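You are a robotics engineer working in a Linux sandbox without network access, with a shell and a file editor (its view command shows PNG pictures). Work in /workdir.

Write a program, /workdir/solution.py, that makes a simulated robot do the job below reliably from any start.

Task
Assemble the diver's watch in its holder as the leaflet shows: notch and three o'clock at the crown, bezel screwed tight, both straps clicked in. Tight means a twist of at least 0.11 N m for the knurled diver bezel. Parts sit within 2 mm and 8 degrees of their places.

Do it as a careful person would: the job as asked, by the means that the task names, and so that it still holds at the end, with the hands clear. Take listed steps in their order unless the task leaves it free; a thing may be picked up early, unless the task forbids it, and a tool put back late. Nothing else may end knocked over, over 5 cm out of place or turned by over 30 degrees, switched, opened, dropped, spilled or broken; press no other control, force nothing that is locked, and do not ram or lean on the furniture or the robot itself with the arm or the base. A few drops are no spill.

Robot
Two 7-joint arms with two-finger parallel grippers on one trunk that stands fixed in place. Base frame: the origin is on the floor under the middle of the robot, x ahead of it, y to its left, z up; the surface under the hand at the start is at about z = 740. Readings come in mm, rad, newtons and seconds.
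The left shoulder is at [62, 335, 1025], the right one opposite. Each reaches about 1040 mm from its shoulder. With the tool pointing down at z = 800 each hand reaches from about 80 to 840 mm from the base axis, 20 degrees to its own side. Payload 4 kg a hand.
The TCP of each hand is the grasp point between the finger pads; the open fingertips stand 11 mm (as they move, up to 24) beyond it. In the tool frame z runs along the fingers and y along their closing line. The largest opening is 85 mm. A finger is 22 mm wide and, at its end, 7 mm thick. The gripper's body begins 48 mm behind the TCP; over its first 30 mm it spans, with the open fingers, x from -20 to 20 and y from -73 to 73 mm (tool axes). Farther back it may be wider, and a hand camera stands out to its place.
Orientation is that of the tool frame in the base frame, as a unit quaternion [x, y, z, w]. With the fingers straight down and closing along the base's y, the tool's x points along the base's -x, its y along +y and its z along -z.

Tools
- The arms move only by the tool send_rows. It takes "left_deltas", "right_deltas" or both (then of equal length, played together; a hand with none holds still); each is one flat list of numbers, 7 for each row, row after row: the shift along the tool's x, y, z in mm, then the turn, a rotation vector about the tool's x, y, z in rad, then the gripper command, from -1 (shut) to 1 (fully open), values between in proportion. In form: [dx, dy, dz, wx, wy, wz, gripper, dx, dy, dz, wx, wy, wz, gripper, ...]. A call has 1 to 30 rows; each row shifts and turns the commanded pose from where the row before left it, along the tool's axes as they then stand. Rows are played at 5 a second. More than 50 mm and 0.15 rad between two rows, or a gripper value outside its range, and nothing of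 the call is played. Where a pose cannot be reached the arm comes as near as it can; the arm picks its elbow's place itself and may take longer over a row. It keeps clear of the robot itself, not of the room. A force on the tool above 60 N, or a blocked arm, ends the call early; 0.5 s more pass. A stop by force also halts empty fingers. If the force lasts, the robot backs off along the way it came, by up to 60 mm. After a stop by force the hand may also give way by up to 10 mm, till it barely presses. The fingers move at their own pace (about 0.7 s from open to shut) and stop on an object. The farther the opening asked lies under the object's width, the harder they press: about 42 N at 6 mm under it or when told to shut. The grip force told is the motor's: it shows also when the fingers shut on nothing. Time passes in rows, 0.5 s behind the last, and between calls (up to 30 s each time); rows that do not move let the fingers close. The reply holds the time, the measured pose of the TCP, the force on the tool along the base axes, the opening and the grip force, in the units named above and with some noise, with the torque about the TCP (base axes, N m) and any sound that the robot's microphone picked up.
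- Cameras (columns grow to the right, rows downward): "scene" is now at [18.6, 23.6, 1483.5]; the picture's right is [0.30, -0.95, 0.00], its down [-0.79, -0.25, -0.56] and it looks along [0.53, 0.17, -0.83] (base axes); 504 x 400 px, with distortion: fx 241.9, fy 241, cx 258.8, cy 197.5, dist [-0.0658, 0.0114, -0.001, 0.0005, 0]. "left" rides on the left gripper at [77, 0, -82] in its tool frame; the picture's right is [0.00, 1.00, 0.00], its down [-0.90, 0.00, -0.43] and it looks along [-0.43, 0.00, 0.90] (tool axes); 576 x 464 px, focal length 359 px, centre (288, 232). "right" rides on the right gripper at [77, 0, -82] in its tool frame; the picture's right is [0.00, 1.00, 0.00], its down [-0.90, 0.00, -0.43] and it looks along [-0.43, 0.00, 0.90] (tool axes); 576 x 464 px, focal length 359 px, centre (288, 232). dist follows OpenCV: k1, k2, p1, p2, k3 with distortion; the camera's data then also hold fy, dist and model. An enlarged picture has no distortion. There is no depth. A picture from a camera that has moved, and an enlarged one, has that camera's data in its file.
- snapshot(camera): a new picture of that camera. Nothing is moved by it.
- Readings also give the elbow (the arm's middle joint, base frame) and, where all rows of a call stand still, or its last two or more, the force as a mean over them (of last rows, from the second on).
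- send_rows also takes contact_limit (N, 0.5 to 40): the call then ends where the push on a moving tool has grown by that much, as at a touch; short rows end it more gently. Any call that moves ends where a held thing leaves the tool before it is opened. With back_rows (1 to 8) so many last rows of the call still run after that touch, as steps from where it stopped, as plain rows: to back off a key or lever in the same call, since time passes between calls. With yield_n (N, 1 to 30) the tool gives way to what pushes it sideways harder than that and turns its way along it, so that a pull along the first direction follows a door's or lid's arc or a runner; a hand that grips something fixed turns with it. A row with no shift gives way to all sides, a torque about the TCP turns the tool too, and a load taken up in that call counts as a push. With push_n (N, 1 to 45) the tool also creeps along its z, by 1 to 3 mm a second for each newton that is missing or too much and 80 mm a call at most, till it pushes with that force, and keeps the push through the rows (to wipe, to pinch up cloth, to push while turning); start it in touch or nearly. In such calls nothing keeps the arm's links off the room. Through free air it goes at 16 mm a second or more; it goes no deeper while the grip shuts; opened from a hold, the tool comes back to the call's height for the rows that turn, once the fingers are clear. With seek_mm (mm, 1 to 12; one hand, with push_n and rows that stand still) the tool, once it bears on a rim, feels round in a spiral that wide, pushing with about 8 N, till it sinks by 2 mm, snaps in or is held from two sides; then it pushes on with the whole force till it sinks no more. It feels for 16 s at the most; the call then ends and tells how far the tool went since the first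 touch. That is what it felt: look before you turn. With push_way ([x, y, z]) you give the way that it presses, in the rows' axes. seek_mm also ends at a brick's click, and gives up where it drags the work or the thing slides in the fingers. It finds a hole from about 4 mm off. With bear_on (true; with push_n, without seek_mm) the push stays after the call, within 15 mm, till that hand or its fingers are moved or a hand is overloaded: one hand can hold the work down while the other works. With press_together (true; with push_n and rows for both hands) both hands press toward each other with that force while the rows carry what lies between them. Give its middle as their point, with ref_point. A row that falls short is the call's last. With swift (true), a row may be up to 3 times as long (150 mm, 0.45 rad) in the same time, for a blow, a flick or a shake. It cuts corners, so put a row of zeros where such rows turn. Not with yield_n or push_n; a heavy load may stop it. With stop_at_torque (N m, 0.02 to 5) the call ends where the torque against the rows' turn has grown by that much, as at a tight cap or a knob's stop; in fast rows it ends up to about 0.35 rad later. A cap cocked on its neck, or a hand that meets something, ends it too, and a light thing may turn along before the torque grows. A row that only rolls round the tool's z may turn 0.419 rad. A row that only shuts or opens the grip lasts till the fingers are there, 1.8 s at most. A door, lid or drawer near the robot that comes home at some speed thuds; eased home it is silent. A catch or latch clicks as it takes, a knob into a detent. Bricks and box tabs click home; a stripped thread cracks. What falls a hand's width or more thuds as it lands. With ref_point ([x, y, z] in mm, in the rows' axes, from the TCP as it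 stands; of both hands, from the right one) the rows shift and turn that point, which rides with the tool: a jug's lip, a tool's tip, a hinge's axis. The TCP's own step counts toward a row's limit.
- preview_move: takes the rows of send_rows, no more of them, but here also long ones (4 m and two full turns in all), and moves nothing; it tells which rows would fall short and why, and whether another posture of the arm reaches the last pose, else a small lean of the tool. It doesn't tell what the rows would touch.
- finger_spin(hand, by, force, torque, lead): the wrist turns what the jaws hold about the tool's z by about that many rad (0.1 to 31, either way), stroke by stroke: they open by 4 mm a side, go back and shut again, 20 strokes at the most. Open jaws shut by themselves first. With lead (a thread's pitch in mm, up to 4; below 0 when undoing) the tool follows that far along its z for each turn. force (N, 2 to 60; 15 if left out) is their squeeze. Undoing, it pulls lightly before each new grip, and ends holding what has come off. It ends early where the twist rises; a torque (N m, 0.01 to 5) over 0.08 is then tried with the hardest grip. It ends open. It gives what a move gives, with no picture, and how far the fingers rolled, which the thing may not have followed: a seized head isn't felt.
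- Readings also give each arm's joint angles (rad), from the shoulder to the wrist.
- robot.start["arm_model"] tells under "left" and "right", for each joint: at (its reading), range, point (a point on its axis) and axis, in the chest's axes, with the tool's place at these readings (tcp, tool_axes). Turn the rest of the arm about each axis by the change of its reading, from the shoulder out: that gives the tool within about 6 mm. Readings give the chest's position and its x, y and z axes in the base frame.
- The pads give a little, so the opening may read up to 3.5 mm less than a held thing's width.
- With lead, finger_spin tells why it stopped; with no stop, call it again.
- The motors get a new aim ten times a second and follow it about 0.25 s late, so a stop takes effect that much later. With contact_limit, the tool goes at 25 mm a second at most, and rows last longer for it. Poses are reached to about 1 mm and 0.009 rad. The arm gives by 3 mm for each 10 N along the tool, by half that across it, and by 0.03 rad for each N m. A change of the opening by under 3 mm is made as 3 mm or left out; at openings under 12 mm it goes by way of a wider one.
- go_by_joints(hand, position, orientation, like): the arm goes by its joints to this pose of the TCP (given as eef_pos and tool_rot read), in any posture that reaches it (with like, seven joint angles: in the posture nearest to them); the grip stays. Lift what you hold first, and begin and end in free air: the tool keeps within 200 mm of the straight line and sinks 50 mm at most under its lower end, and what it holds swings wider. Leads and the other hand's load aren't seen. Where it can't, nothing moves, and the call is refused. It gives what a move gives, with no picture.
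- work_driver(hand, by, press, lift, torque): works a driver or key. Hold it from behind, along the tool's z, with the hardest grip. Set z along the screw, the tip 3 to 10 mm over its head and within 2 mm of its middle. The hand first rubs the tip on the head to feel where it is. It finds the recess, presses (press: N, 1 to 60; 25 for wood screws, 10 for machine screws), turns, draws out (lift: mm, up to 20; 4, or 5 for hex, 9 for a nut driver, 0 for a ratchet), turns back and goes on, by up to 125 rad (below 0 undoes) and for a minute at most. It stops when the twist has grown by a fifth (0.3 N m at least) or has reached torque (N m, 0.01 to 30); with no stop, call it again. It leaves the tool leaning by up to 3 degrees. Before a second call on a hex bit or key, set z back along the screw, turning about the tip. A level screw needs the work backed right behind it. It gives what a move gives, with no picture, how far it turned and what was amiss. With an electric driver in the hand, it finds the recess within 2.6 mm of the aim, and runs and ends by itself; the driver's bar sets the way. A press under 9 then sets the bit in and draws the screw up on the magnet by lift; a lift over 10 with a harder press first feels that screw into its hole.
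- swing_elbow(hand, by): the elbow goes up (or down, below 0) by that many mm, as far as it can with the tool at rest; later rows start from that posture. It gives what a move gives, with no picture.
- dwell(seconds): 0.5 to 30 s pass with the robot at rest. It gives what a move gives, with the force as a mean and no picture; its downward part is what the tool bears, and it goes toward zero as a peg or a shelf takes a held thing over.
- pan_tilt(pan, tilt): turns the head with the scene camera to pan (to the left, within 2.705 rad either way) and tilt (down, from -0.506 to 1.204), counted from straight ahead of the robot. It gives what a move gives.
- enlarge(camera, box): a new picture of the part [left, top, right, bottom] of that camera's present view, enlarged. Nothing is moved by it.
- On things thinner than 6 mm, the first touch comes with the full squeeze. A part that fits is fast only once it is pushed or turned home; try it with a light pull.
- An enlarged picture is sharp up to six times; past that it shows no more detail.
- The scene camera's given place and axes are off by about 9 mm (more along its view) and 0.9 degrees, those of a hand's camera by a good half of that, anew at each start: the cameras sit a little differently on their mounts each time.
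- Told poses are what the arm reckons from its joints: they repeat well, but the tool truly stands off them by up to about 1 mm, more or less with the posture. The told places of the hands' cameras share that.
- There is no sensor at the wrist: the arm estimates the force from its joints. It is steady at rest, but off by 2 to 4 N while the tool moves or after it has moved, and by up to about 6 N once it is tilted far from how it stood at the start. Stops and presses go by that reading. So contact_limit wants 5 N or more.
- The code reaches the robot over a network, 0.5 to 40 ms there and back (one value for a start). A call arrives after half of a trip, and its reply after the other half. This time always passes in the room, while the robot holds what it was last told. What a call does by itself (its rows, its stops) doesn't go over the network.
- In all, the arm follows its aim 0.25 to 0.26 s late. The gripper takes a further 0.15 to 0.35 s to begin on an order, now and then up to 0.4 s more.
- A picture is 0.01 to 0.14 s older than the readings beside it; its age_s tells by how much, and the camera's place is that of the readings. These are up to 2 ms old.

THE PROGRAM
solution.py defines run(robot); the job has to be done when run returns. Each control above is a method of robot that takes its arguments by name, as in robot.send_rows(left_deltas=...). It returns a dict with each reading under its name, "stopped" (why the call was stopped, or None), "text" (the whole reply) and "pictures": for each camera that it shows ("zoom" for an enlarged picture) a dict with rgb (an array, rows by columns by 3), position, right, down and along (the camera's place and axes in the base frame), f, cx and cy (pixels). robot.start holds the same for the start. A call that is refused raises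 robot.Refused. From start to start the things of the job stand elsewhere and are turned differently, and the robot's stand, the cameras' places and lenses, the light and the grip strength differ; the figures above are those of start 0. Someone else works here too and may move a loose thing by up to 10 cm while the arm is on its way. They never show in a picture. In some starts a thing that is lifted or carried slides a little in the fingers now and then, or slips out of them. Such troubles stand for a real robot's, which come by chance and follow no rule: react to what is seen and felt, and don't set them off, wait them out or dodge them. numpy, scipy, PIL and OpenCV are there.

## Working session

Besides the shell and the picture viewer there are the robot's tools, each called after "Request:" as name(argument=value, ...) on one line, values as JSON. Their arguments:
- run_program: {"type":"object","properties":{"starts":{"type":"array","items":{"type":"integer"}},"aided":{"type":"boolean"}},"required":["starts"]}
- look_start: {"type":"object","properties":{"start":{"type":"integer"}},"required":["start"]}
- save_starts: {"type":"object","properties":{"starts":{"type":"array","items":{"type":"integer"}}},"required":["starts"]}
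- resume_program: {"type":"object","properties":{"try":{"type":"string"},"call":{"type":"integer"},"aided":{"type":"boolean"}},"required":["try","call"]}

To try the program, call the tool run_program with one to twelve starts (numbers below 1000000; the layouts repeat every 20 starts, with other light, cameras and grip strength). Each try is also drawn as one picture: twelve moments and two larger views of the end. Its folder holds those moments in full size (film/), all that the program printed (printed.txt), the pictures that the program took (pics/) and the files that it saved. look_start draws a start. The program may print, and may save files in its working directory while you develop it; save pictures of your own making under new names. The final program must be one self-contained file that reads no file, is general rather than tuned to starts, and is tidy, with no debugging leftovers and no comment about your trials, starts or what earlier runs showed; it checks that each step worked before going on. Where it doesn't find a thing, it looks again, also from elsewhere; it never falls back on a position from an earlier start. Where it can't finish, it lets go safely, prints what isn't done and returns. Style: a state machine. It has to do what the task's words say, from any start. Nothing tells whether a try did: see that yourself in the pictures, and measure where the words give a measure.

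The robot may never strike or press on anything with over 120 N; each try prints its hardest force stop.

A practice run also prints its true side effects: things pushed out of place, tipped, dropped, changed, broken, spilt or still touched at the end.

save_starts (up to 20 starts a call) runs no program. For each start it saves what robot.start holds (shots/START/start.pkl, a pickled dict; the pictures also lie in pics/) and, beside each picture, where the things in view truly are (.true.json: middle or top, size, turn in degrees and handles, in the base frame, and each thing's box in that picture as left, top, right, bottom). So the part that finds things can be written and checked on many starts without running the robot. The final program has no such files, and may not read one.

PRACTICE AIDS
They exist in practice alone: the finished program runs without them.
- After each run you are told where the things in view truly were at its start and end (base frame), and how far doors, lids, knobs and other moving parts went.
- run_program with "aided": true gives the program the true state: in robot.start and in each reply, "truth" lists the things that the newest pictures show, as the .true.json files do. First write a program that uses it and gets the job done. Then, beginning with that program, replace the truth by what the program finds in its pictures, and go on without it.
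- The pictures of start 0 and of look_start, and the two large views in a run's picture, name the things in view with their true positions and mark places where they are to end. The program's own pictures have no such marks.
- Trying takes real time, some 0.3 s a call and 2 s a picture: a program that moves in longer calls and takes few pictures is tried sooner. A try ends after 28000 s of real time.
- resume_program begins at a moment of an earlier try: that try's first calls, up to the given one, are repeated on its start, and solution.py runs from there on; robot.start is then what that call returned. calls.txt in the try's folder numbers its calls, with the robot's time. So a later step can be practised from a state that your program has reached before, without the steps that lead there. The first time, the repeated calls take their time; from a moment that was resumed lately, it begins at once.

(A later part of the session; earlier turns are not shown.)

```bash
cd /workdir; cat src/a_geometry.py src/b_things.py
```

```text
"""Assemble the diver's watch in its holder, with the left arm and its hand camera.

Lengths are in mm and angles in degrees. A part's own frame has its origin under
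the part, x towards the crown, y towards twelve o'clock and z up.
"""
import itertools
import math
from collections import Counter
from dataclasses import dataclass, field, replace
from enum import Enum, auto
from functools import cached_property

import cv2
import numpy as np
from scipy.ndimage import gaussian_filter1d
from scipy.optimize import least_squares
from scipy.spatial.transform import Rotation

UP = np.array([0.0, 0.0, 1.0])
TABLE_Z = 740.0


# ---------------------------------------------------------------- geometry

def turn(x=0.0, y=0.0, z=0.0):
    return Rotation.from_rotvec([x, y, z], degrees=True).as_matrix()


def wrap(angle, period=360.0):
    return (angle + period / 2) % period - period / 2


def unit(vectors):
    return vectors / (np.linalg.norm(vectors, axis=-1, keepdims=True) + 1e-12)


class Pose:
    """A position p and axes R. Calling it carries points out of its frame."""

    def __init__(self, p=(0, 0, 0), R=np.eye(3)):
        self.p = np.array(p, float)
        self.R = R

    def __call__(self, points):
        return np.asarray(points, float) @ self.R.T + self.p

    def __mul__(self, other):
        return Pose(self(other.p), self.R @ other.R)

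    def inverse(self):
        return Pose(-self.p @ self.R, self.R.T)

    def local(self, points):
        return (np.asarray(points, float) - self.p) @ self.R

    def changed(self, by):
        """Shifted along and turned about its own axes by six numbers."""
        return self * Pose(by[:3], turn(*by[3:]))

    def shifted(self, by):
        return Pose(self.p + by, self.R)

    def facing(self, yaw):
        return self.changed([0, 0, 0, 0, 0, yaw - self.yaw])

    def level(self):
        return Pose(self.p, turn(z=self.yaw))

    @property
    def yaw(self):
        return math.degrees(math.atan2(self.R[1, 0], self.R[0, 0]))

    @property
    def tilt(self):
        return math.degrees(math.acos(min(1.0, abs(self.R[2, 2]))))


class Tube:
    """A ring or disc that stands along z, or lies along x."""

    def __init__(self, inner, outer, low, high, at=(0, 0), lying=False):
        self.inner, self.outer, self.low, self.high = inner, outer, low, high
        self.frame = Pose((0, *at), turn(y=90)) if lying else Pose((*at, 0))
        self.lying = lying

    def contains(self, points):
        q = self.frame.local(points)
        r = np.hypot(q[..., 0], q[..., 1])
        return ((r < self.outer - 0.03) & (r > self.inner + 0.03 if self.inner else True)
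                & (q[..., 2] > self.low + 0.03) & (q[..., 2] < self.high - 0.03))

    def edges(self, eye, gap):
        points, tangents = [], []
        for r in {self.inner, self.outer} - {0}:
            a = np.linspace(0, 2 * np.pi, max(12, round(2 * np.pi * r / gap)), endpoint=False)
            for z in {self.low, self.high}:
                points.append(np.c_[r * np.cos(a), r * np.sin(a), np.full_like(a, z)])
                tangents.append(np.c_[-np.sin(a), np.cos(a), 0 * a])
        e = self.frame.local(eye)
        if math.hypot(*e[:2]) > 2 * self.outer:
            z = np.arange(self.low + gap / 2, self.high, gap)
            for side in (-1, 1):
                a = math.atan2(e[1], e[0]) + side * math.acos(self.outer / math.hypot(*e[:2]))
                points.append(np.outer(z, UP) + [self.outer * math.cos(a), self.outer * math.sin(a), 0])
                tangents.append(np.tile(UP, (len(z), 1)))
        return self.frame(np.vstack(points)), np.vstack(tangents) @ self.frame.R.T

    def face(self, gap):
        """Points spread over the top."""
        x, y = grid(-self.outer, self.outer, -self.outer, self.outer, gap)
        r = np.hypot(x, y)
        return self.frame(np.c_[x, y, np.full_like(x, self.high)][(r >= self.inner) & (r <= self.outer)])


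class Prism:
    """An upright solid on a convex outline that runs anticlockwise."""

    def __init__(self, outline, low, high):
        self.corners, self.low, self.high = np.array(outline, float), low, high
        self.sides = np.roll(self.corners, -1, axis=0) - self.corners
        self.outward = unit(self.sides[:, ::-1] * [1, -1])

    def outside_by(self, points):
        x, y = np.ascontiguousarray(points[..., 0]), np.ascontiguousarray(points[..., 1])
        return np.max([(x - cx) * nx + (y - cy) * ny for (cx, cy), (nx, ny) in zip(self.corners, self.outward)], axis=0)

    def contains(self, points):
        z = points[..., 2]
        return (self.outside_by(points) < -0.03) & (z > self.low + 0.03) & (z < self.high - 0.03)

    def edges(self, eye, gap):
        points, tangents = [], []
        for corner, side in zip(self.corners, self.sides):
            n = round(np.linalg.norm(side) / gap)
            for z in {self.low, self.high}:
                points.append(np.r_[corner, z] + np.outer((np.arange(n) + 0.5) / max(n, 1), np.r_[side, 0]))
                tangents.append(np.tile(unit(np.r_[side, 0]), (n, 1)))
        return np.vstack(points), np.vstack(tangents)

    def face(self, gap):
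        (x0, y0), (x1, y1) = self.corners.min(0), self.corners.max(0)
        x, y = grid(x0, x1, y0, y1, gap)
        points = np.c_[x, y, np.full_like(x, self.high)]
        return points[self.outside_by(points) <= 0]


def grid(x0, x1, y0, y1, gap):
    def middles(a, b):
        n = max(1, round((b - a) / gap))
        return a + (np.arange(n) + 0.5) * (b - a) / n
    return [g.ravel() for g in np.meshgrid(middles(x0, x1), middles(y0, y1))]


def box(x0, x1, y0, y1, low, high):
    return Prism([(x0, y0), (x1, y0), (x1, y1), (x0, y1)], low, high)


def line(start, end, z):
    return Prism([start, end], z, z)


def band(y0, half0, y1, half1, low, high):
    """A piece of strap from y0 to y1, with its half widths there."""
    return Prism([(-half0, y0), (half0, y0), (half1, y1), (-half1, y1)], low, high)


def stripe(bearing, r0, r1, width, z):
    """A flat radial mark, its bearing counted clockwise from twelve o'clock."""
    corners = box(-width / 2, width / 2, r0, r1, z, z).corners
    return Prism(corners @ turn(z=-bearing)[:2, :2].T, z, z)


def corners(x, y):
    return [(x, y), (-x, y), (-x, -y), (x, -y)]


def faces(solids, gap):
    return np.vstack([solid.face(gap) for solid in solids])


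class Relief:
    """How high the bodies, each (solids, pose), stand over every square millimetre round a point."""

    SPAN = 400

    def __init__(self, middle, bodies):
        self.corner = middle[:2] - self.SPAN
        self.heights = np.full((2 * self.SPAN, 2 * self.SPAN), TABLE_Z)
        for solids, pose in bodies:
            points = pose(faces(solids, 0.6))
            np.maximum.at(self.heights, self.cells(points), points[:, 2])

    def cells(self, points):
        cells = np.clip(points[..., :2] - self.corner, 0, 2 * self.SPAN - 1).astype(int)
        return cells[..., 0], cells[..., 1]

    def under(self, points):
        return self.heights[self.cells(points)]


# ---------------------------------------------------------------- the things

@dataclass(eq=False)
class Thing:
    name: str
    solids: list
    top: float                                   # height of the face seen from above
    covers: tuple                                # half its extent along x and y
    plain: float                                 # score above which a match is taken seriously
    tints: list                                  # (colour, where it is, where it is not)
    key: list = field(default_factory=list)      # edges that tell how a round thing is turned
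    blank: list = field(default_factory=list)    # edges that are missing at its key
    leans: list = field(default_factory=list)    # how it may be rolled and pitched where it has fallen
    sure: float = 0.25                           # share of its edges that a true fit meets at the least
    round: bool = False
    clear: bool = False

    @property
    def reach(self):
        return max(self.covers)

    @property
    def height(self):
        return max(solid.high for solid in self.solids)

    def doubt(self, across, up, tilt, yaw):
        """Doubts for a fit. A turn that leaves the thing looking the same is not fitted."""
        lying = all(getattr(solid, "lying", False) for solid in self.solids)
        return across, across, up, 0.01 if lying else tilt, tilt, 0.01 if self.round and not self.key else yaw


def flat_ring(inner, outer, z):
    return [Tube(inner, outer, z, z)]


def tipped(tilt, ways):
    return [(tilt * math.cos(way), tilt * math.sin(way)) for way in np.arange(ways) * 2 * np.pi / ways]


ROUND_LEANS = tipped(12, 6) + tipped(24, 12) + tipped(36, 12)
STRAP_LEANS = [(0, -28), (0, 28), *itertools.product((-8, 8), (-20, 0, 20))]

RAILS = [box(-5.9, 5.9, 36, 97, -24, 1.6), box(-5.9, 5.9, -122, -36, -24, 1.6)]
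PINS = corners(19.4, 18.95)
SCREWS = corners(29.5, 29.5)
HOLDER = Thing(
    "holder",
    [box(-22.25, 22.25, -22.25, 22.25, -18.2, -0.2), box(-35.75, 35.75, -35.75, 35.75, -24, -17.8), *RAILS,
     *[Tube(0, radius, low, high, at) for at in PINS for radius, low, high in ((3, 0, 4.8), (1.5, 6.2, 6.2))],
     *[Tube(0, radius, z, z, at) for at in SCREWS for radius, z in ((3.65, -16.5), (2.65, -15.7))]],
    top=2, covers=(38, 60), plain=0.14, sure=0.25,
    tints=[("pale", [RAILS[0]], [box(13, 19, 42, 97, 2, 2), box(-19, -13, 42, 97, 2, 2), box(-15, 15, 103, 122, 2, 2)]),
           ("pale", [RAILS[1]], [box(13, 19, -122, -42, 2, 2), box(-19, -13, -122, -42, 2, 2)])])

CASE = Thing(
    "case",
    [Tube(19.45, 20.6, 1.8, 10.55), Tube(20.15, 21.2, 6.7, 11.3), Tube(19.8, 23.4, 1.7, 6.7), Tube(0, 19.9, 0, 1.8),
     *[box(x - 1.27, x + 1.27, y - 6.1, y + 6.1, 1.3, 6.4) for x, y in corners(13.84, 23.1)],
     box(-12.7, 12.7, 20, 28.8, 1, 1.85), box(-12.7, 12.7, -28.8, -20, 1, 1.85)],
    top=8, covers=(26, 32), plain=0.28, leans=tipped(16, 8),
    tints=[("pale", flat_ring(0, 22, 8), [box(27, 32, -20, 20, 8, 8), box(-32, -27, -20, 20, 8, 8)])])

RING = Thing(
    "casing ring", [Tube(15.1, 19, 0, 5.25)],
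    top=5.25, covers=(21, 21), plain=0.35, leans=ROUND_LEANS, round=True,
    tints=[("pale", flat_ring(15.6, 18.5, 5.25), flat_ring(0, 10, 5.25) + flat_ring(22, 25, 5.25))],
    key=[line((14.8, y), (18.7, y), 5.25) for y in (-3.35, 3.35)],
    blank=[line((x, -2.5), (x, 2.5), 5.25) for x in (15, 18.9)])

MOVEMENT = Thing(
    "movement", [Tube(0, 19, 4.7, 5.5), Tube(0, 14.5, 0, 4.7)],
    top=5.5, covers=(21, 21), plain=0.22, leans=ROUND_LEANS, round=True,
    tints=[("blue", flat_ring(0, 18.5, 5.5), flat_ring(20.5, 23, 5.5))],
    key=[Prism([(0, 13.7), (1.75, 16.85), (-1.75, 16.85)], 5.5, 5.5),
         *[stripe(30 * hour, 14.55, 16.85, 0.62, 5.5) for hour in range(1, 12)]],
    blank=[stripe(0, 15.2, 16.6, 0.62, 5.5)])

CROWN = Thing(
    "crown", [Tube(0, radius, x0, x1, (0, 4.4), lying=True)
              for radius, x0, x1 in ((4.25, 4.6, 9.7), (3.35, 9.2, 10.9), (0.65, -10.4, 5))],
    top=5, covers=(12, 6), plain=0.1, leans=[(0, -13), (0, 15), (0, 30)], sure=0.22,
    tints=[("pale", [box(5, 10.3, -3.5, 3.5, 6, 6)],
            [box(13, 16, -7, 7, 5, 5), box(3, 13, 6.5, 9, 5, 5), box(3, 13, -9, -6.5, 5, 5)]),
           ("pale", [box(-10, 4, -0.3, 0.3, 5, 5)],
            [box(-10, 2.5, 2, 4, 5, 5), box(-10, 2.5, -4, -2, 5, 5), box(-17, -13, -2, 2, 5, 5)])])

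DIAL_RING = Thing(
    "dial ring", [Tube(17.1, 18.95, 0, 2)],
    top=2, covers=(21, 21), plain=0.25, leans=ROUND_LEANS, round=True,
    tints=[("orange", flat_ring(17.3, 18.8, 2), flat_ring(12, 15, 2) + flat_ring(21, 24, 2))])

CRYSTAL = Thing(
    "crystal", [Tube(0, 19.1, 0.25, 2.65), Tube(0, 18.45, 3.3, 3.3)],
    top=3.3, covers=(21, 21), plain=0.45, leans=ROUND_LEANS, round=True, clear=True, tints=[])

BEZEL = Thing(
    "bezel", [Tube(17.85, 22.75, 6.2, 7.3), Tube(21.5, 23.45, 0, 5.7), Tube(21, 22.6, 5.2, 6.7)],
    top=7.3, covers=(25, 25), plain=0.3, leans=ROUND_LEANS, round=True,
    tints=[("blue", flat_ring(18.3, 22.3, 7.3), flat_ring(0, 16, 7.3) + flat_ring(25, 28, 7.3))])

CLOSED_CASE = replace(CASE, solids=CASE.solids + [Tube(t.inner, t.outer, t.low + 6.9, t.high + 6.9) for t in BEZEL.solids])

SHORT_STRAP = Thing(
    "short strap", [band(-44, 12.05, 29.5, 10, 0, 3.4), box(-11, 11, 9.9, 16.9, 0, 4.3)],
    top=3.4, covers=(14, 47), plain=0.3, leans=STRAP_LEANS,
    tints=[("blue", [band(-43, 11, 29, 9.3, 3.4, 3.4)],
            [box(14, 18, -44, 30, 3.4, 3.4), box(-18, -14, -44, 30, 3.4, 3.4),
             box(-12, 12, -60, -46, 3.4, 3.4), box(-12, 12, 32, 46, 3.4, 3.4)])])

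LONG_STRAP = Thing(
    "long strap", [Prism([(-4, -56.75), (4, -56.75), (10, -44.75), (12, 56.75), (-12, 56.75), (-10, -44.75)], 0, 3.4)],
    top=3.4, covers=(14, 59), plain=0.33, leans=STRAP_LEANS,
    tints=[("blue", [band(-44, 9.3, 56, 11, 3.4, 3.4), band(-56, 3.5, -44, 9.3, 3.4, 3.4)],
            [box(14, 18, -57, 57, 3.4, 3.4), box(-18, -14, -57, 57, 3.4, 3.4),
             box(-12, 12, -66, -59, 3.4, 3.4), box(-12, 12, 59, 66, 3.4, 3.4)])])


# The two boards that the parts come on: where on its board each part lies, and the stand under it.
BOARD = [box(-75, 75, -135, 135, -19, -10)]
BOARDS = [
    {CASE: ((36, 88), [Tube(0, 17, -10, 0)]),
     RING: ((-38, 50), [Tube(0, 18, -10, 0), Tube(0, 14.5, 0, 2)]),
     MOVEMENT: ((36, -5), [Tube(0, 11, -10, 0)]),
     DIAL_RING: ((-38, -60), [stripe(bearing, -18.2, 18.2, 5, 1) for bearing in (-45, 45)]),
     CRYSTAL: ((36, -95), [Tube(0, 14, -10, 0)])},
    {CROWN: ((-42, 95), [box(-6, -2, -4, 4, -10, 6), box(4, 10, -3, 3, -10, 0)]),
     BEZEL: ((36, 95), [Tube(0, 22, -10, 0), Tube(0, 17, 0, 2)]),
     SHORT_STRAP: ((-36, -42.5), [box(-7, 7, y - 3, y + 3, -10, 0) for y in (-37, 0)]),
     LONG_STRAP: ((36, -45), [box(-7, 7, y - 3, y + 3, -10, 0) for y in (-38, 38)])}]


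def tip_length(width):
    """How far the fingertips stand beyond the TCP at an opening."""
    return 57.15 * math.sqrt(1 - (width / 114.3 - 0.096) ** 2) - 33.1


def finger_ends(width, room=0.0):
    """Points in the last bit of both fingers, in the tool frame, and on their way to opening by more room."""
    x, y = grid(-12, 12, width / 2, (width + room) / 2 + 8, 1.5)
    return np.vstack([np.c_[x, side * y, np.full_like(x, tip_length(width) - back)] for side in (-1, 1) for back in (0, 6, 12, 20)])


def fingers(width):
    """Both fingers in the tool frame, a little oversize: they hide what is behind them."""
    inner, tip = width / 2 - 0.3, tip_length(width) + 1.2
    return [solid for side in (-1, 1) for solid in (
        box(-11.6, 11.6, *sorted((side * inner, side * (inner + 8.5))), -80, tip),
        box(-15, 15, *sorted((side * (inner + 5), side * (inner + 35))), -80, tip - 30))]
```

```bash
cd /workdir; cat src/c_vision.py
```

```text
# ---------------------------------------------------------------- vision

SIGHT_STEPS = np.r_[0.25, 0.6, 1, 1.5, 2, 3, 4, 5, 6.5, 8:20:2, 20:72:4]


def ramp(values, low, high):
    return np.clip((values - low) / (high - low), 0, 1)


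def structure(image, blur):
    """The squared colour gradient at each pixel: xx, xy and yy."""
    image = cv2.GaussianBlur(image, (0, 0), blur)
    gx, gy = (cv2.Sobel(image, cv2.CV_32F, dx, 1 - dx, scale=0.125) for dx in (1, 0))
    return np.dstack([(gx * gx).sum(2), (gx * gy).sum(2), (gy * gy).sum(2)])


class Camera:
    """Where the camera sits on the hand, and the gain that brings its colours to a standard light."""

    def __init__(self, mount):
        self.mount = mount
        self.gain = np.ones(3, np.float32)


class View:
    """A picture, with the pose and the opening of the hand that took it."""

    def __init__(self, camera, picture, tool, width):
        self.camera, self.tool, self.width = camera, tool, width
        self.raw, self.f = picture["rgb"], picture["f"]
        self.centre = np.array([picture["cx"], picture["cy"]]) - 0.5

    @property
    def rgb(self):
        return self.raw * self.camera.gain

    @cached_property
    def structure(self):
        return structure(self.rgb, 1.1)

    @property
    def eye(self):
        return self.tool * self.camera.mount

    def project(self, points, eye=None):
        q = (eye or self.eye).local(points)
        return self.centre + self.f * q[..., :2] / q[..., 2:]

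    def shows(self, points, blockers):
        """Which points are in the picture, hidden by neither the fingers nor a (thing, pose)."""
        pixels = self.project(points)
        shown = ((pixels > 2) & (pixels < np.array(self.raw.shape[1::-1]) - 3)).all(1)
        return shown & in_sight(points, self.eye.p, [(fingers(self.width), self.tool)]
                                + [(thing.solids, pose) for thing, pose in blockers if not thing.clear])

    def edges(self, thing, pose, gap, others=()):
        points, tangents = outline(thing.solids + thing.key, pose, self.eye.p, gap)
        shown = self.shows(points, [(thing, pose), *others])
        shown &= in_sight(points, self.eye.p, [(thing.solids, pose)]) if thing.clear else True
        return points[shown], tangents[shown]


def outline(solids, pose, eye, gap):
    points, tangents = zip(*(solid.edges(pose.local(eye), gap) for solid in solids))
    return pose(np.vstack(points)), np.vstack(tangents) @ pose.R.T


def in_sight(points, eye, bodies):
    rays = points[:, None] + unit(eye - points)[:, None] * SIGHT_STEPS[:, None]
    free = np.ones(len(points), bool)
    for solids, pose in bodies:
        local = pose.local(rays)
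        for solid in solids:
            free &= ~solid.contains(local).any(1)
    return free


class Plan:
    """Views from one place, redrawn on a level plane as maps of edges and colours."""

    def __init__(self, views, middle, span, pixel):
        self.eye, self.middle, self.pixel = views[0].eye.p, np.array(middle, float), pixel
        self.size = int(2 * span / pixel)
        corner = self.middle - np.array([1, 1, 0]) * (self.size - 1) * pixel / 2
        image = np.zeros((self.size, self.size, 3), np.float32)
        seen = np.zeros((self.size, self.size), np.uint8)
        square = np.float32([[0, 0], [1, 0], [1, 1], [0, 1]]) * 20 + self.size / 2
        for view in views:
            pixels = view.project(corner + np.c_[square * pixel, np.zeros(4)])
            warp = cv2.getPerspectiveTransform(np.float32(pixels), square)
            shrink = np.linalg.norm(pixels[1] - pixels[0]) / 20
            smooth = cv2.GaussianBlur(view.rgb, (0, 0), 0.4 * shrink)
            inside = cv2.warpPerspective(np.ones(smooth.shape[:2], np.uint8), warp, seen.shape, flags=cv2.INTER_NEAREST)
            drawn = cv2.warpPerspective(smooth, warp, seen.shape, borderMode=cv2.BORDER_REPLICATE)
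            image[inside > 0] = drawn[inside > 0]
            seen |= inside
        seen = cv2.erode(seen, np.ones((5, 5), np.uint8))
        xx, xy, yy = cv2.split(structure(image, 0.7))
        image = cv2.GaussianBlur(image, (0, 0), 0.7)
        r, g, b = cv2.split(image)
        brightest, dimmest = image.max(2), image.min(2)
        self.maps = {
            "edge": np.dstack([xx - yy, 2 * xy]) * (seen / (xx + yy + 30))[..., None],
            "blue": ramp((b - np.maximum(r, g)) / (b + 10), 0.1, 0.28),
            "orange": ramp((r - g) / (r + 10), 0.28, 0.4),
            "pale": ramp(dimmest / (brightest + 1), 0.55, 0.75) * ramp(dimmest, 70, 120)}

    def match(self, thing, attitudes, cell, view=None):
        """For each attitude, a thing's score at each cell. With a view, it is drawn as that view sees it."""
        cells = round(self.size * self.pixel / cell)
        cell = self.size * self.pixel / cells
        maps = {name: cv2.GaussianBlur(cv2.resize(self.maps[name], (cells, cells), interpolation=cv2.INTER_AREA), (0, 0), 0.6)
                for name in ["edge"] + [tint[0] for tint in thing.tints]}
        tints = [(colour, [faces(solids, max(0.8, cell * 0.7)) for solids in areas]) for colour, *areas in thing.tints]

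        def spots(points):
            return (on_level(self.eye, points, self.middle[2]) if view else points)[:, :2] - self.middle[:2]

        def correlate(name, points, weights):
            xy = spots(points) / cell
            half = int(np.abs(xy).max()) + 2
            kernel = splat(xy + half, weights, 2 * half + 1)
            padded = cv2.copyMakeBorder(maps[name], half, half, half, half, cv2.BORDER_CONSTANT)
            return cv2.matchTemplate(padded, kernel, cv2.TM_CCORR)

        for attitude in attitudes:
            pose = Pose(self.middle, attitude) * Pose(-UP * thing.top)
            if view:
                points, tangents = view.edges(thing, pose, cell)
            else:
                points, tangents = outline(thing.solids, pose, self.middle + UP * 1e4, cell)
                upper = points[:, 2] > self.middle[2] - 6
                points, tangents = points[upper], tangents[upper]
            if len(points) < 10:
                yield np.zeros((cells, cells))
                continue
            along = spots(points + tangents) - spots(points)
            angle = 2 * np.arctan2(along[:, 1], along[:, 0])
            score = np.maximum(correlate("edge", points, -np.c_[np.cos(angle), np.sin(angle)] / len(points)), 0)
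            for colour, areas in tints:
                areas = [pose(area)[view.shows(pose(area), [])] if view else pose(area) for area in areas]
                weights = np.concatenate([np.full(len(area), sign / (len(area) + 1)) for area, sign in zip(areas, (1, -1))])
                score *= ramp(correlate(colour, np.vstack(areas), weights[:, None]), -0.1, 1) if len(areas[0]) else 0.5
            yield score

    def cells(self, scores):
        """The places of a map's cells."""
        along = ((np.arange(len(scores)) + 0.5) / len(scores) - 0.5) * self.size * self.pixel
        return self.middle + np.dstack([*np.meshgrid(along, along), np.zeros_like(scores)])


def splat(xy, weights, size):
    """Spread weights at fractional positions over a square image."""
    image = np.zeros((size, size, weights.shape[1]), np.float32)
    low = np.floor(xy).astype(int)
    for step in ((0, 0), (0, 1), (1, 0), (1, 1)):
        share = (1 - np.abs(xy - low - step)).prod(1, keepdims=True)
        np.add.at(image, (low[:, 1] + step[1], low[:, 0] + step[0]), weights * share)
    return image


ACROSS = np.arange(-3.0, 3.01, 0.08)


def edge_profiles(view, pose, points, tangents):
    """Edges found across each model edge: how sure, at what offset, and how the offset goes with the pose."""
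    pixels = view.project(points)
    normals = unit((view.project(points + 0.1 * tangents) - pixels)[:, ::-1] * [1, -1])
    scale = view.f / view.eye.local(points)[:, 2]
    spots = np.float32(pixels[:, None] + (normals * scale[:, None])[:, None] * ACROSS[:, None])
    xx, xy, yy = cv2.split(cv2.remap(view.structure, spots, None, cv2.INTER_LINEAR))
    nx, ny = normals[:, :1], normals[:, 1:]
    energy = np.maximum(xx * nx * nx + 2 * xy * nx * ny + yy * ny * ny, 0)
    strength = gaussian_filter1d(np.sqrt(energy), 0.8, axis=1)
    before, after = np.roll(strength, 1, 1), np.roll(strength, -1, 1)
    peaks = (strength > before) & (strength >= after)
    peaks[:, [0, -1]] = False
    sure = peaks * (energy / (xx + yy + 1e-3)) ** 4 * energy / (energy + 16)
    offsets = ACROSS + 0.04 * peaks * (after - before) / np.maximum(2 * strength - before - after, 1e-6)
    local = pose.local(points)
    slopes = np.stack([((view.project(pose.changed(step)(local)) - pixels) * normals).sum(1) / scale / 0.01
                       for step in np.eye(6) * 0.01], axis=1)
    return sure, offsets, slopes


def fit(views, thing, pose, doubt, others=(), about=None):
    """Lay a thing's edges on those in the views. Returns its pose and the share of edges that were met.

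    doubt says how far the given pose may be shifted and turned, in its own frame or in that of about.
    """
    doubt, start, moved, met = np.array(doubt, float), about or pose, np.zeros(6), 0.0
    frame, within = start, start.inverse() * pose
    for tries, stray in ((3000, 0.8), (300, 0.25), (1, 0.1)):
        found = [(view, *view.edges(thing, frame * within, 0.7, others)) for view in views]
        found = [edge_profiles(view, frame, points, tangents) for view, points, tangents in found if len(points)]
        if sum(len(sure) for sure, _, _ in found) < 12:
            return pose, 0.0
        sure, offsets, slopes = (np.vstack(each) for each in zip(*found))
        slopes = slopes * doubt
        spread = np.linalg.cholesky(np.linalg.inv(np.eye(6) + slopes.T @ slopes / len(slopes) / stray ** 2))
        guesses = np.random.default_rng(0).normal(size=(tries, 6)) @ spread.T
        guesses[0] = 0
        soft = np.minimum(gaussian_filter1d(sure, 4, axis=1, mode="constant") * 10, 1)
        index = np.clip(np.rint((guesses @ slopes.T - ACROSS[0]) / 0.08).astype(int), 0, len(ACROSS) - 1)
        order = np.argsort(-soft[np.arange(len(sure)), index].sum(1))
        results = [settle(sure, offsets, slopes, guess, moved) for guess in [guesses[0], *guesses[order[:min(tries - 1, 10)]]]]
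        met, step = max(results, key=lambda result: result[0] - 0.002 * ((result[1] + moved) ** 2).sum())
        moved = moved + step
        frame = start.changed(moved * doubt)
    return frame * within, met


def settle(sure, offsets, slopes, step, moved):
    """Draw a guess towards the nearest edges, looking ever more narrowly."""
    for width in (0.4, 0.3, 0.3, 0.2, 0.2, 0.15, 0.15, 0.15):
        pull = sure * np.exp(-0.5 * ((offsets - (slopes @ step)[:, None]) / width) ** 2)
        total = pull.sum(1) + 1e-9
        weight = np.minimum(total, 1) / (3 * width) ** 2
        aim = (pull * offsets).sum(1) / total
        step = np.linalg.solve(slopes.T * weight @ slopes + np.eye(6), slopes.T @ (weight * aim) - moved)
    return pull.max(1).mean(), step


def fit_level(views, thing, pose, others):
    """Fit a thing that lies flat at a known height."""
    pose, met = fit(views, thing, pose.level(), thing.doubt(1, 1e-3, 1e-3, 2.5), others)
    return pose.level(), met


def find_near(views, thing, seat, way, others):
    """Fit a thing at its seat, unless it fits clearly better on its way there."""
    pose, met = fit(views, thing, seat, thing.doubt(0.6, 0.4, 1, 3), others)
    off, off_met = max((fit(views, thing, seat * Pose(np.multiply(way, by)), thing.doubt(1.5, 2, 6, 4), others)
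                        for by in (1, 5, 9)), key=lambda result: result[1])
    return (off, off_met) if off_met > 1.25 * met else (pose, met)


def search(view, thing, top, span, attitudes):
    """For each attitude, where the middle of a thing's top matches best within span mm of a point, and the score."""
    plan = Plan([view], top, span + thing.reach + 8, 0.3)
    for scores in plan.match(thing, attitudes, max(0.45, thing.reach / 70), view):
        cells = plan.cells(scores)
        scores[np.linalg.norm(cells - top, axis=2) > span] = 0
        yield cells.reshape(-1, 3)[scores.argmax()], scores.max()


def on_level(eye, points, z):
    """Where the lines of sight to points meet a height."""
    return eye + (points - eye) * (z - eye[2]) / (points[..., 2:] - eye[2])


def balance(view, holder):
    """Set the camera's gain so that the holder's pale rails show as a light grey."""
    points = holder(faces(RAILS, 2))
    columns, rows = np.rint(view.project(points[view.shows(points, [])])).astype(int).T
    view.camera.gain = np.float32(190 / np.median(view.raw[rows, columns], axis=0))


def crossing(eyes, points):
    """Where the lines of sight from eyes to points meet, and by how much they miss."""
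    across = [np.eye(3) - np.outer(d, d) for d in unit(np.array(points) - eyes)]
    point = np.linalg.solve(sum(across), sum(a @ eye for a, eye in zip(across, eyes)))
    return point, sum(np.linalg.norm(a @ (point - eye)) for a, eye in zip(across, eyes))


def locate(views, thing, guess, span, heights, leans, others):
    """Search the views at each height and lean, then fit the thing where the best lines of sight meet."""
    yaws = guess.yaw + (np.zeros(1) if thing.round else np.arange(-15, 16, 3))
    attitudes = [turn(z=yaw) @ turn(*lean) for yaw in yaws for lean in leans]
    eyes, starts, fits = [view.eye.p for view in views], [], []
    for z in heights:
        searches = [search(view, thing, [*guess.p[:2], z + thing.top], span, attitudes) for view in views]
        for attitude, *found in zip(attitudes, *searches):
            tops, scores = zip(*found)
            top, miss = crossing(eyes, tops)
            if min(scores) > 0.3 * thing.plain and miss < 3 and abs(top[2] - thing.top - z) < 8:
                starts.append((-sum(scores), len(starts), Pose(top, attitude) * Pose(-UP * thing.top)))
    doubt = thing.doubt(1, 1.5, 3 if len(leans) == 1 else 6, 3)
    for _, _, pose in sorted(starts)[:min(len(leans), 4)]:
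        fits.append(fit(views, replace(thing, key=[]), pose, doubt, others))
    pose, met = max(fits, key=lambda result: result[1], default=(guess, 0.0))
    if thing.key and met:
        return fit(views, thing, turned_to_key(views, thing, pose), thing.doubt(0.5, 0.5, 2, 3), others)
    return pose, met


def turned_to_key(views, thing, pose):
    """A round thing's pose, turned so that its key lies on the one in the views."""
    yaws, scores = np.arange(-180, 180, 1.0), 0
    turns = Rotation.from_euler("z", yaws[:, None], degrees=True).as_matrix()
    for mark in thing.key + thing.blank:
        weight = 1 if mark in thing.key else -0.5
        points, tangents = (np.einsum("yij,nj->yni", turns, vectors).reshape(-1, 3) for vectors in mark.edges(UP, 0.6))
        for view in views:
            sure, offsets, _ = edge_profiles(view, pose, pose(points), tangents @ pose.R.T)
            scores += weight * (sure * np.exp(-0.5 * (offsets / 0.25) ** 2)).max(1).reshape(len(yaws), -1).sum(1)
    return pose.changed([0, 0, 0, 0, 0, yaws[np.argmax(scores)]])


def hole_is_ahead(view, case):
    """Seen from its +x side, a case shows the crown's hole either in its near outer wall or its far inner one."""
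    along, z = np.meshgrid(np.arange(-8, 8.01, 0.1), np.arange(3.3, 5.6, 0.1))
    marked = []
    for radius, half in ((23.4, 2.6), (-19.45, 1.6)):
        wall = np.dstack([radius * np.cos(along / radius), radius * np.sin(along / radius), z])
        patch = cv2.remap(view.rgb, np.float32(view.project(case(wall))), None, cv2.INTER_LINEAR)
        rough = np.abs(gaussian_filter1d(patch, 2.5, axis=1, order=2)).mean((0, 2)) + 0.03
        marked.append(rough[np.abs(along[0]) < half].mean() / rough[np.abs(along[0]) > half + 1].mean())
    return marked[0] > marked[1]


def survey(views, things, middle, taken):
    """Likely places of each thing in a wide view, best first. taken lists (thing, pose) that are known."""
    plan, taken, places = Plan(views, middle, 370, 0.45), list(taken), {}
    for thing in things:
        count = 1 if thing.round else 48 if thing.reach < 20 else 90
        scores, yaws, all_yaws = np.float32(-1), 0, np.arange(count) * 360 / count
        for yaw, score in zip(all_yaws, plan.match(thing, [turn(z=yaw) for yaw in all_yaws], max(0.8, thing.reach / 28))):
            scores, yaws = np.maximum(scores, score), np.where(score > scores, yaw, yaws)
        cells = plan.cells(scores)
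        for other, pose in taken:
            local = np.abs(pose.level().local(cells))
            (x, y), rounded = other.covers, other.round
            scores[np.hypot(local[..., 0], local[..., 1]) < x if rounded else (local[..., 0] < x) & (local[..., 1] < y)] = 0
        places[thing] = []
        while len(places[thing]) < 3 and scores.max() > 0.5 * thing.plain:
            best = np.unravel_index(scores.argmax(), scores.shape)
            pose = Pose(cells[best] - UP * thing.top, turn(z=yaws[best]))
            if not places[thing] and scores.max() > thing.plain:
                taken.append((thing, pose))
            places[thing].append(pose)
            scores[np.linalg.norm(cells - cells[best], axis=2) < thing.reach] = 0
    return places


def board_under(places, board, z):
    """The pose of a board that brings the most stands under their parts, or None."""
    pairs = [(complex(*at), complex(*pose.p[:2])) for thing, (at, _) in board.items() for pose in places[thing][:1]]
    best, most = None, 1
    for (a, p), (b, q) in itertools.combinations(pairs, 2):
        spin = np.exp(1j * np.angle((q - p) / (b - a)))
        origin = (p + q - spin * (a + b)) / 2
        agree = sum(math.exp(-abs(origin + spin * at - seen) / 8) for at, seen in pairs)
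        if agree > most:
            best, most = Pose([origin.real, origin.imag, z], turn(z=np.angle(spin, deg=True))), agree
    return best


def calibrate(camera, told, holder, sightings):
    """The camera's mount and the holder's pose that explain best where the holder showed in each view.

    Level views cannot tell the holder's height from the camera's, so the holder keeps its height.
    """
    marks = np.array([(*at, 5) for at in PINS] + [(*at, -16) for at in SCREWS])
    doubt = np.array([6, 6, 6, 0.6, 0.6, 0.6, 30, 30, 0, 0, 0, 10])

    def misses(x):
        mount, points = told.changed((x * doubt)[:6]), holder.changed((x * doubt)[6:])(marks)
        return np.concatenate([(view.project(points, view.tool * mount) - view.project(seen(marks), eye)).ravel()
                               * eye.local(points)[:, 2].repeat(2) / view.f / 0.15
                               for view, eye, seen in sightings] + [x])

    best = least_squares(misses, np.zeros(12), bounds=(-4, 4), loss="soft_l1")
    camera.mount = told.changed((best.x * doubt)[:6])
    return holder.changed((best.x * doubt)[6:]), 0.15 * np.abs(best.fun[:-12]).mean()
```

```bash
cd /workdir; cat src/d_arm.py
```

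```text
# ---------------------------------------------------------------- the arm

DOWN = np.diag([1.0, -1.0, -1.0])      # fingers down, the camera on the side of +x
UPRIGHT_REACH = 705.0                  # farther from the shoulder than this, the hand has to lean
WRIST_TO_TIPS = 330.0
SMALL_STEP = 2.3                       # the shortest step that the arm follows well


class Trouble(Exception):
    """Something did not go as planned."""


class Arm:
    """An arm with its gripper and camera. Keeps track of the pose that it has commanded."""

    def __init__(self, robot, hand):
        self.robot, self.hand, self.reading, self.heard = robot, hand, robot.start, ""
        self.aim = self.tool
        self.opening = min(self.width, 85.0)
        chest = Pose(robot.start["chest position"], np.array(robot.start["chest axes"]).T)
        self.shoulder = chest(robot.start["arm_model"][hand]["point"][1])
        picture = robot.start["pictures"][hand]
        self.told_mount = self.tool.inverse() * self.camera_of(picture)
        self.camera = Camera(self.told_mount)
        self.frame = np.array(picture["rgb"].shape[1::-1])
        self.focus, self.centre = picture["f"], np.array([picture["cx"], picture["cy"]])

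    def read(self, name):
        return self.reading.get(f"{self.hand}_{name}")

    @staticmethod
    def camera_of(picture):
        axes = np.c_[picture["right"], picture["down"], picture["along"]]
        return Pose(picture["position"], Rotation.from_matrix(axes).as_matrix())

    @property
    def tool(self):
        return Pose(self.read("eef_pos"), Rotation.from_quat(self.read("tool_rot")).as_matrix())

    @property
    def width(self):
        return self.read("width")

    @property
    def tips(self):
        return self.tool([0, 0, tip_length(self.width)])

    @property
    def force(self):
        return np.array(self.read("mean force") or self.read("wrist_force"))

    @property
    def twist(self):
        return self.read("moment")[2]

    @property
    def holds(self):
        return self.read("grip_force") > 2.5 and self.width > 3

    def call(self, control, **arguments):
        reply = getattr(self.robot, control)(**arguments)
        self.heard += "".join(line for line in reply["text"].splitlines() if line.startswith("heard"))
        if "left_eef_pos" in reply:
            self.reading = reply
        return reply

    def bearing(self, pose):
        """To which side of the hand the camera stands, within the range that the wrist can turn through."""
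        middle = 5 if self.hand == "left" else 50
        return wrap(pose.yaw - middle) + middle

    def azimuth(self, point):
        return math.degrees(math.atan2(point[1] - self.shoulder[1], point[0] - self.shoulder[0]))

    def lean(self, point):
        """How far the fingers have to tip outwards to reach a point."""
        beyond = math.dist(point[:2], self.shoulder[:2]) - UPRIGHT_REACH
        return math.degrees(math.asin(np.clip(beyond / WRIST_TO_TIPS, 0, 0.5)))

    def over(self, tips, side, width, pitch=0):
        """The tool's pose with the fingertips at a point and the camera to that side.

        With a pitch the fingers point that much towards the side, and their low corners are at the point.
        """
        azimuth = self.azimuth(tips)
        if pitch:
            return Pose(tips, turn(z=side) @ turn(y=-pitch) @ DOWN) * Pose((11, 0, -tip_length(width)))
        axes = turn(z=azimuth) @ turn(y=-self.lean(tips)) @ turn(z=side - azimuth) @ DOWN
        return Pose(tips, axes) * Pose((0, 0, -tip_length(width)))

    def way_to(self, goal, step, turn_step):
        """Evenly spaced poses from the commanded one to a goal, turning the way that the wrist can."""
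        start, sides = self.aim, (self.bearing(self.aim), self.bearing(goal))
        first, last = turn(z=-sides[0]) @ start.R, turn(z=-sides[1]) @ goal.R
        nod = Rotation.from_matrix(last @ first.T).as_rotvec(degrees=True)
        count = math.ceil(max(np.linalg.norm(goal.p - start.p) / step,
                              (abs(sides[1] - sides[0]) + np.linalg.norm(nod)) / turn_step, 0.5))
        return [Pose(start.p + share * (goal.p - start.p),
                     turn(z=sides[0] + share * (sides[1] - sides[0])) @ turn(*(share * nod)) @ first)
                for share in np.arange(1, count + 1) / count]

    def rows_to(self, goal, step, turn_step):
        for pose in self.way_to(goal, step, turn_step):
            change, self.aim = self.aim.inverse() * pose, pose
            yield [*change.p, *Rotation.from_matrix(change.R).as_rotvec()]

    def move(self, *goals, step=25.0, turn_step=8.0, rest=1, may_stop=False, **options):
        """Go through the goals, then stand still for some rows. Tells whether the move was stopped."""
        rows = [row for goal in goals for row in self.rows_to(goal, step, turn_step)] + [[0] * 6] * rest
        for first in range(0, len(rows), 30):
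            numbers = [float(v) for row in rows[first:first + 30] for v in (*row, self.opening / 42.5 - 1)]
            stopped = self.call("send_rows", **{f"{self.hand}_deltas": numbers}, **options)["stopped"]
            if stopped:
                self.aim = self.tool
                if may_stop:
                    return True
                raise Trouble(stopped)
        return False

    def cross_to(self, goal):
        """Move in legs, and raise the elbow whenever a turn of the hand has swung it out towards the wall."""
        for leg in self.way_to(goal, 1000, 65):
            self.move(leg)
            elbow = Pose(self.shoulder, turn(z=self.azimuth(leg.p))).local(self.read("elbow"))
            if elbow[1] > 25 and self.read("elbow")[1] > self.shoulder[1] > 0:
                self.call("swing_elbow", hand=self.hand, by=40)

    def swing_to(self, goal):
        """Go by the joints, into the posture that has the elbow up and so away from any wall."""
        azimuth = math.radians(self.azimuth(goal.p))
        posture = [-azimuth, 0.4, 0, 1.8, 0, 1, azimuth - math.radians(self.bearing(goal))]
        stopped = self.call("go_by_joints", hand=self.hand, position=goal.p.tolist(), like=posture,
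                            orientation=Rotation.from_matrix(goal.R).as_quat().tolist())["stopped"]
        self.aim = self.tool
        if stopped:
            raise Trouble(stopped)
        self.move(rest=2)

    def shift(self, by, **options):
        return self.move(self.aim.shifted(by), **options)

    def relax(self):
        """Stop pushing: command the pose that the hand has."""
        self.move(Pose(self.tool.p, self.aim.R), step=4, may_stop=True)

    def rise(self, by):
        """Straight up, gently when it is not far."""
        if by > 1:
            self.shift(UP * by, step=6 if by < 40 else 12, rest=0)

    def open_to(self, width):
        if abs(width - self.opening) > 0.1:
            self.opening = float(np.clip(width, 0, 85))
            if self.move(rest=3, may_stop=True):
                self.move(rest=3, may_stop=True)

    def land(self, goal, within=0.3, askew=2.0, back=UP):
        """Come to a pose exactly: each approach scatters a little, so repeat it until one is good."""
        tips = [0, 0, tip_length(self.width)]
        for attempt in range(12):
            self.move(goal.shifted(3 * back), goal, step=6)
            miss, turned = self.tool(tips) - goal(tips), wrap(self.tool.yaw - goal.yaw)
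            if max(math.hypot(*miss[:2]) / within, abs(turned) / askew) < 1 + attempt / 12 and abs(miss[2]) < 0.4:
                return
            if miss @ back > 2.5 or miss @ back > 1 and attempt > 1:
                break
            share = max(0.3, 0.8 / (attempt + 1))
            self.aim = Pose(self.aim.p + share * miss, turn(z=share * turned) @ self.aim.R)
        if np.linalg.norm(miss) > 1:
            raise Trouble("something is in the way of the hand")

    def feel(self, way, depth, limit):
        """Step along a way until the push has grown to the limit. Returns the push."""
        self.move(rest=2)
        idle, push, count = self.force, 0.0, math.ceil(depth / SMALL_STEP)
        for _ in range(count):
            self.shift(way * SMALL_STEP, rest=2)
            push = (idle - self.force) @ way
            if push > limit:
                break
        return push

    def picture(self, corner, share):
        """An enlarged picture of a share of the camera's view, from that corner on."""
        corner = np.clip(corner, 0, (1 - share) * self.frame)
        bounds = [round(v) for v in (*corner, *(corner + share * self.frame))]
        picture = self.call("enlarge", camera=self.hand, box=bounds)["pictures"]["zoom"]
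        axes = self.camera_of(picture).R @ self.told_mount.R.T
        return View(self.camera, picture, Pose(self.tool.p, axes), self.width)

    def look(self, point, size):
        """An enlarged picture that shows at least size mm round a point."""
        seen = (self.tool * self.camera.mount).local(point)
        share = np.clip(self.focus * size / seen[2] / self.frame[1], 1 / 6, 1)
        return self.picture(self.centre + self.focus * seen[:2] / seen[2] - share * self.frame / 2, share)

    def look_down_from(self, eye):
        """Enlarged pictures that together show all there is under a place, bar the strip behind the fingers."""
        self.rise(TABLE_Z + 150 - self.tips[2])
        self.open_to(85)
        self.swing_to(Pose(eye, turn(z=-90) @ DOWN) * self.told_mount.inverse())
        views = [self.picture(self.frame * [across, down], 0.38) for down in (0, 0.36) for across in (0, 0.31, 0.62)]
        self.swing_to(self.over([*eye[:2], TABLE_Z + 180], 0, 85))
        return views

    def park(self):
        """Up and out of the other hand's way, to its own side."""
        self.rise(TABLE_Z + 260 - self.tips[2])
        self.cross_to(Pose([self.aim.p[0], 1.15 * self.shoulder[1], self.aim.p[2]], self.aim.R))
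```

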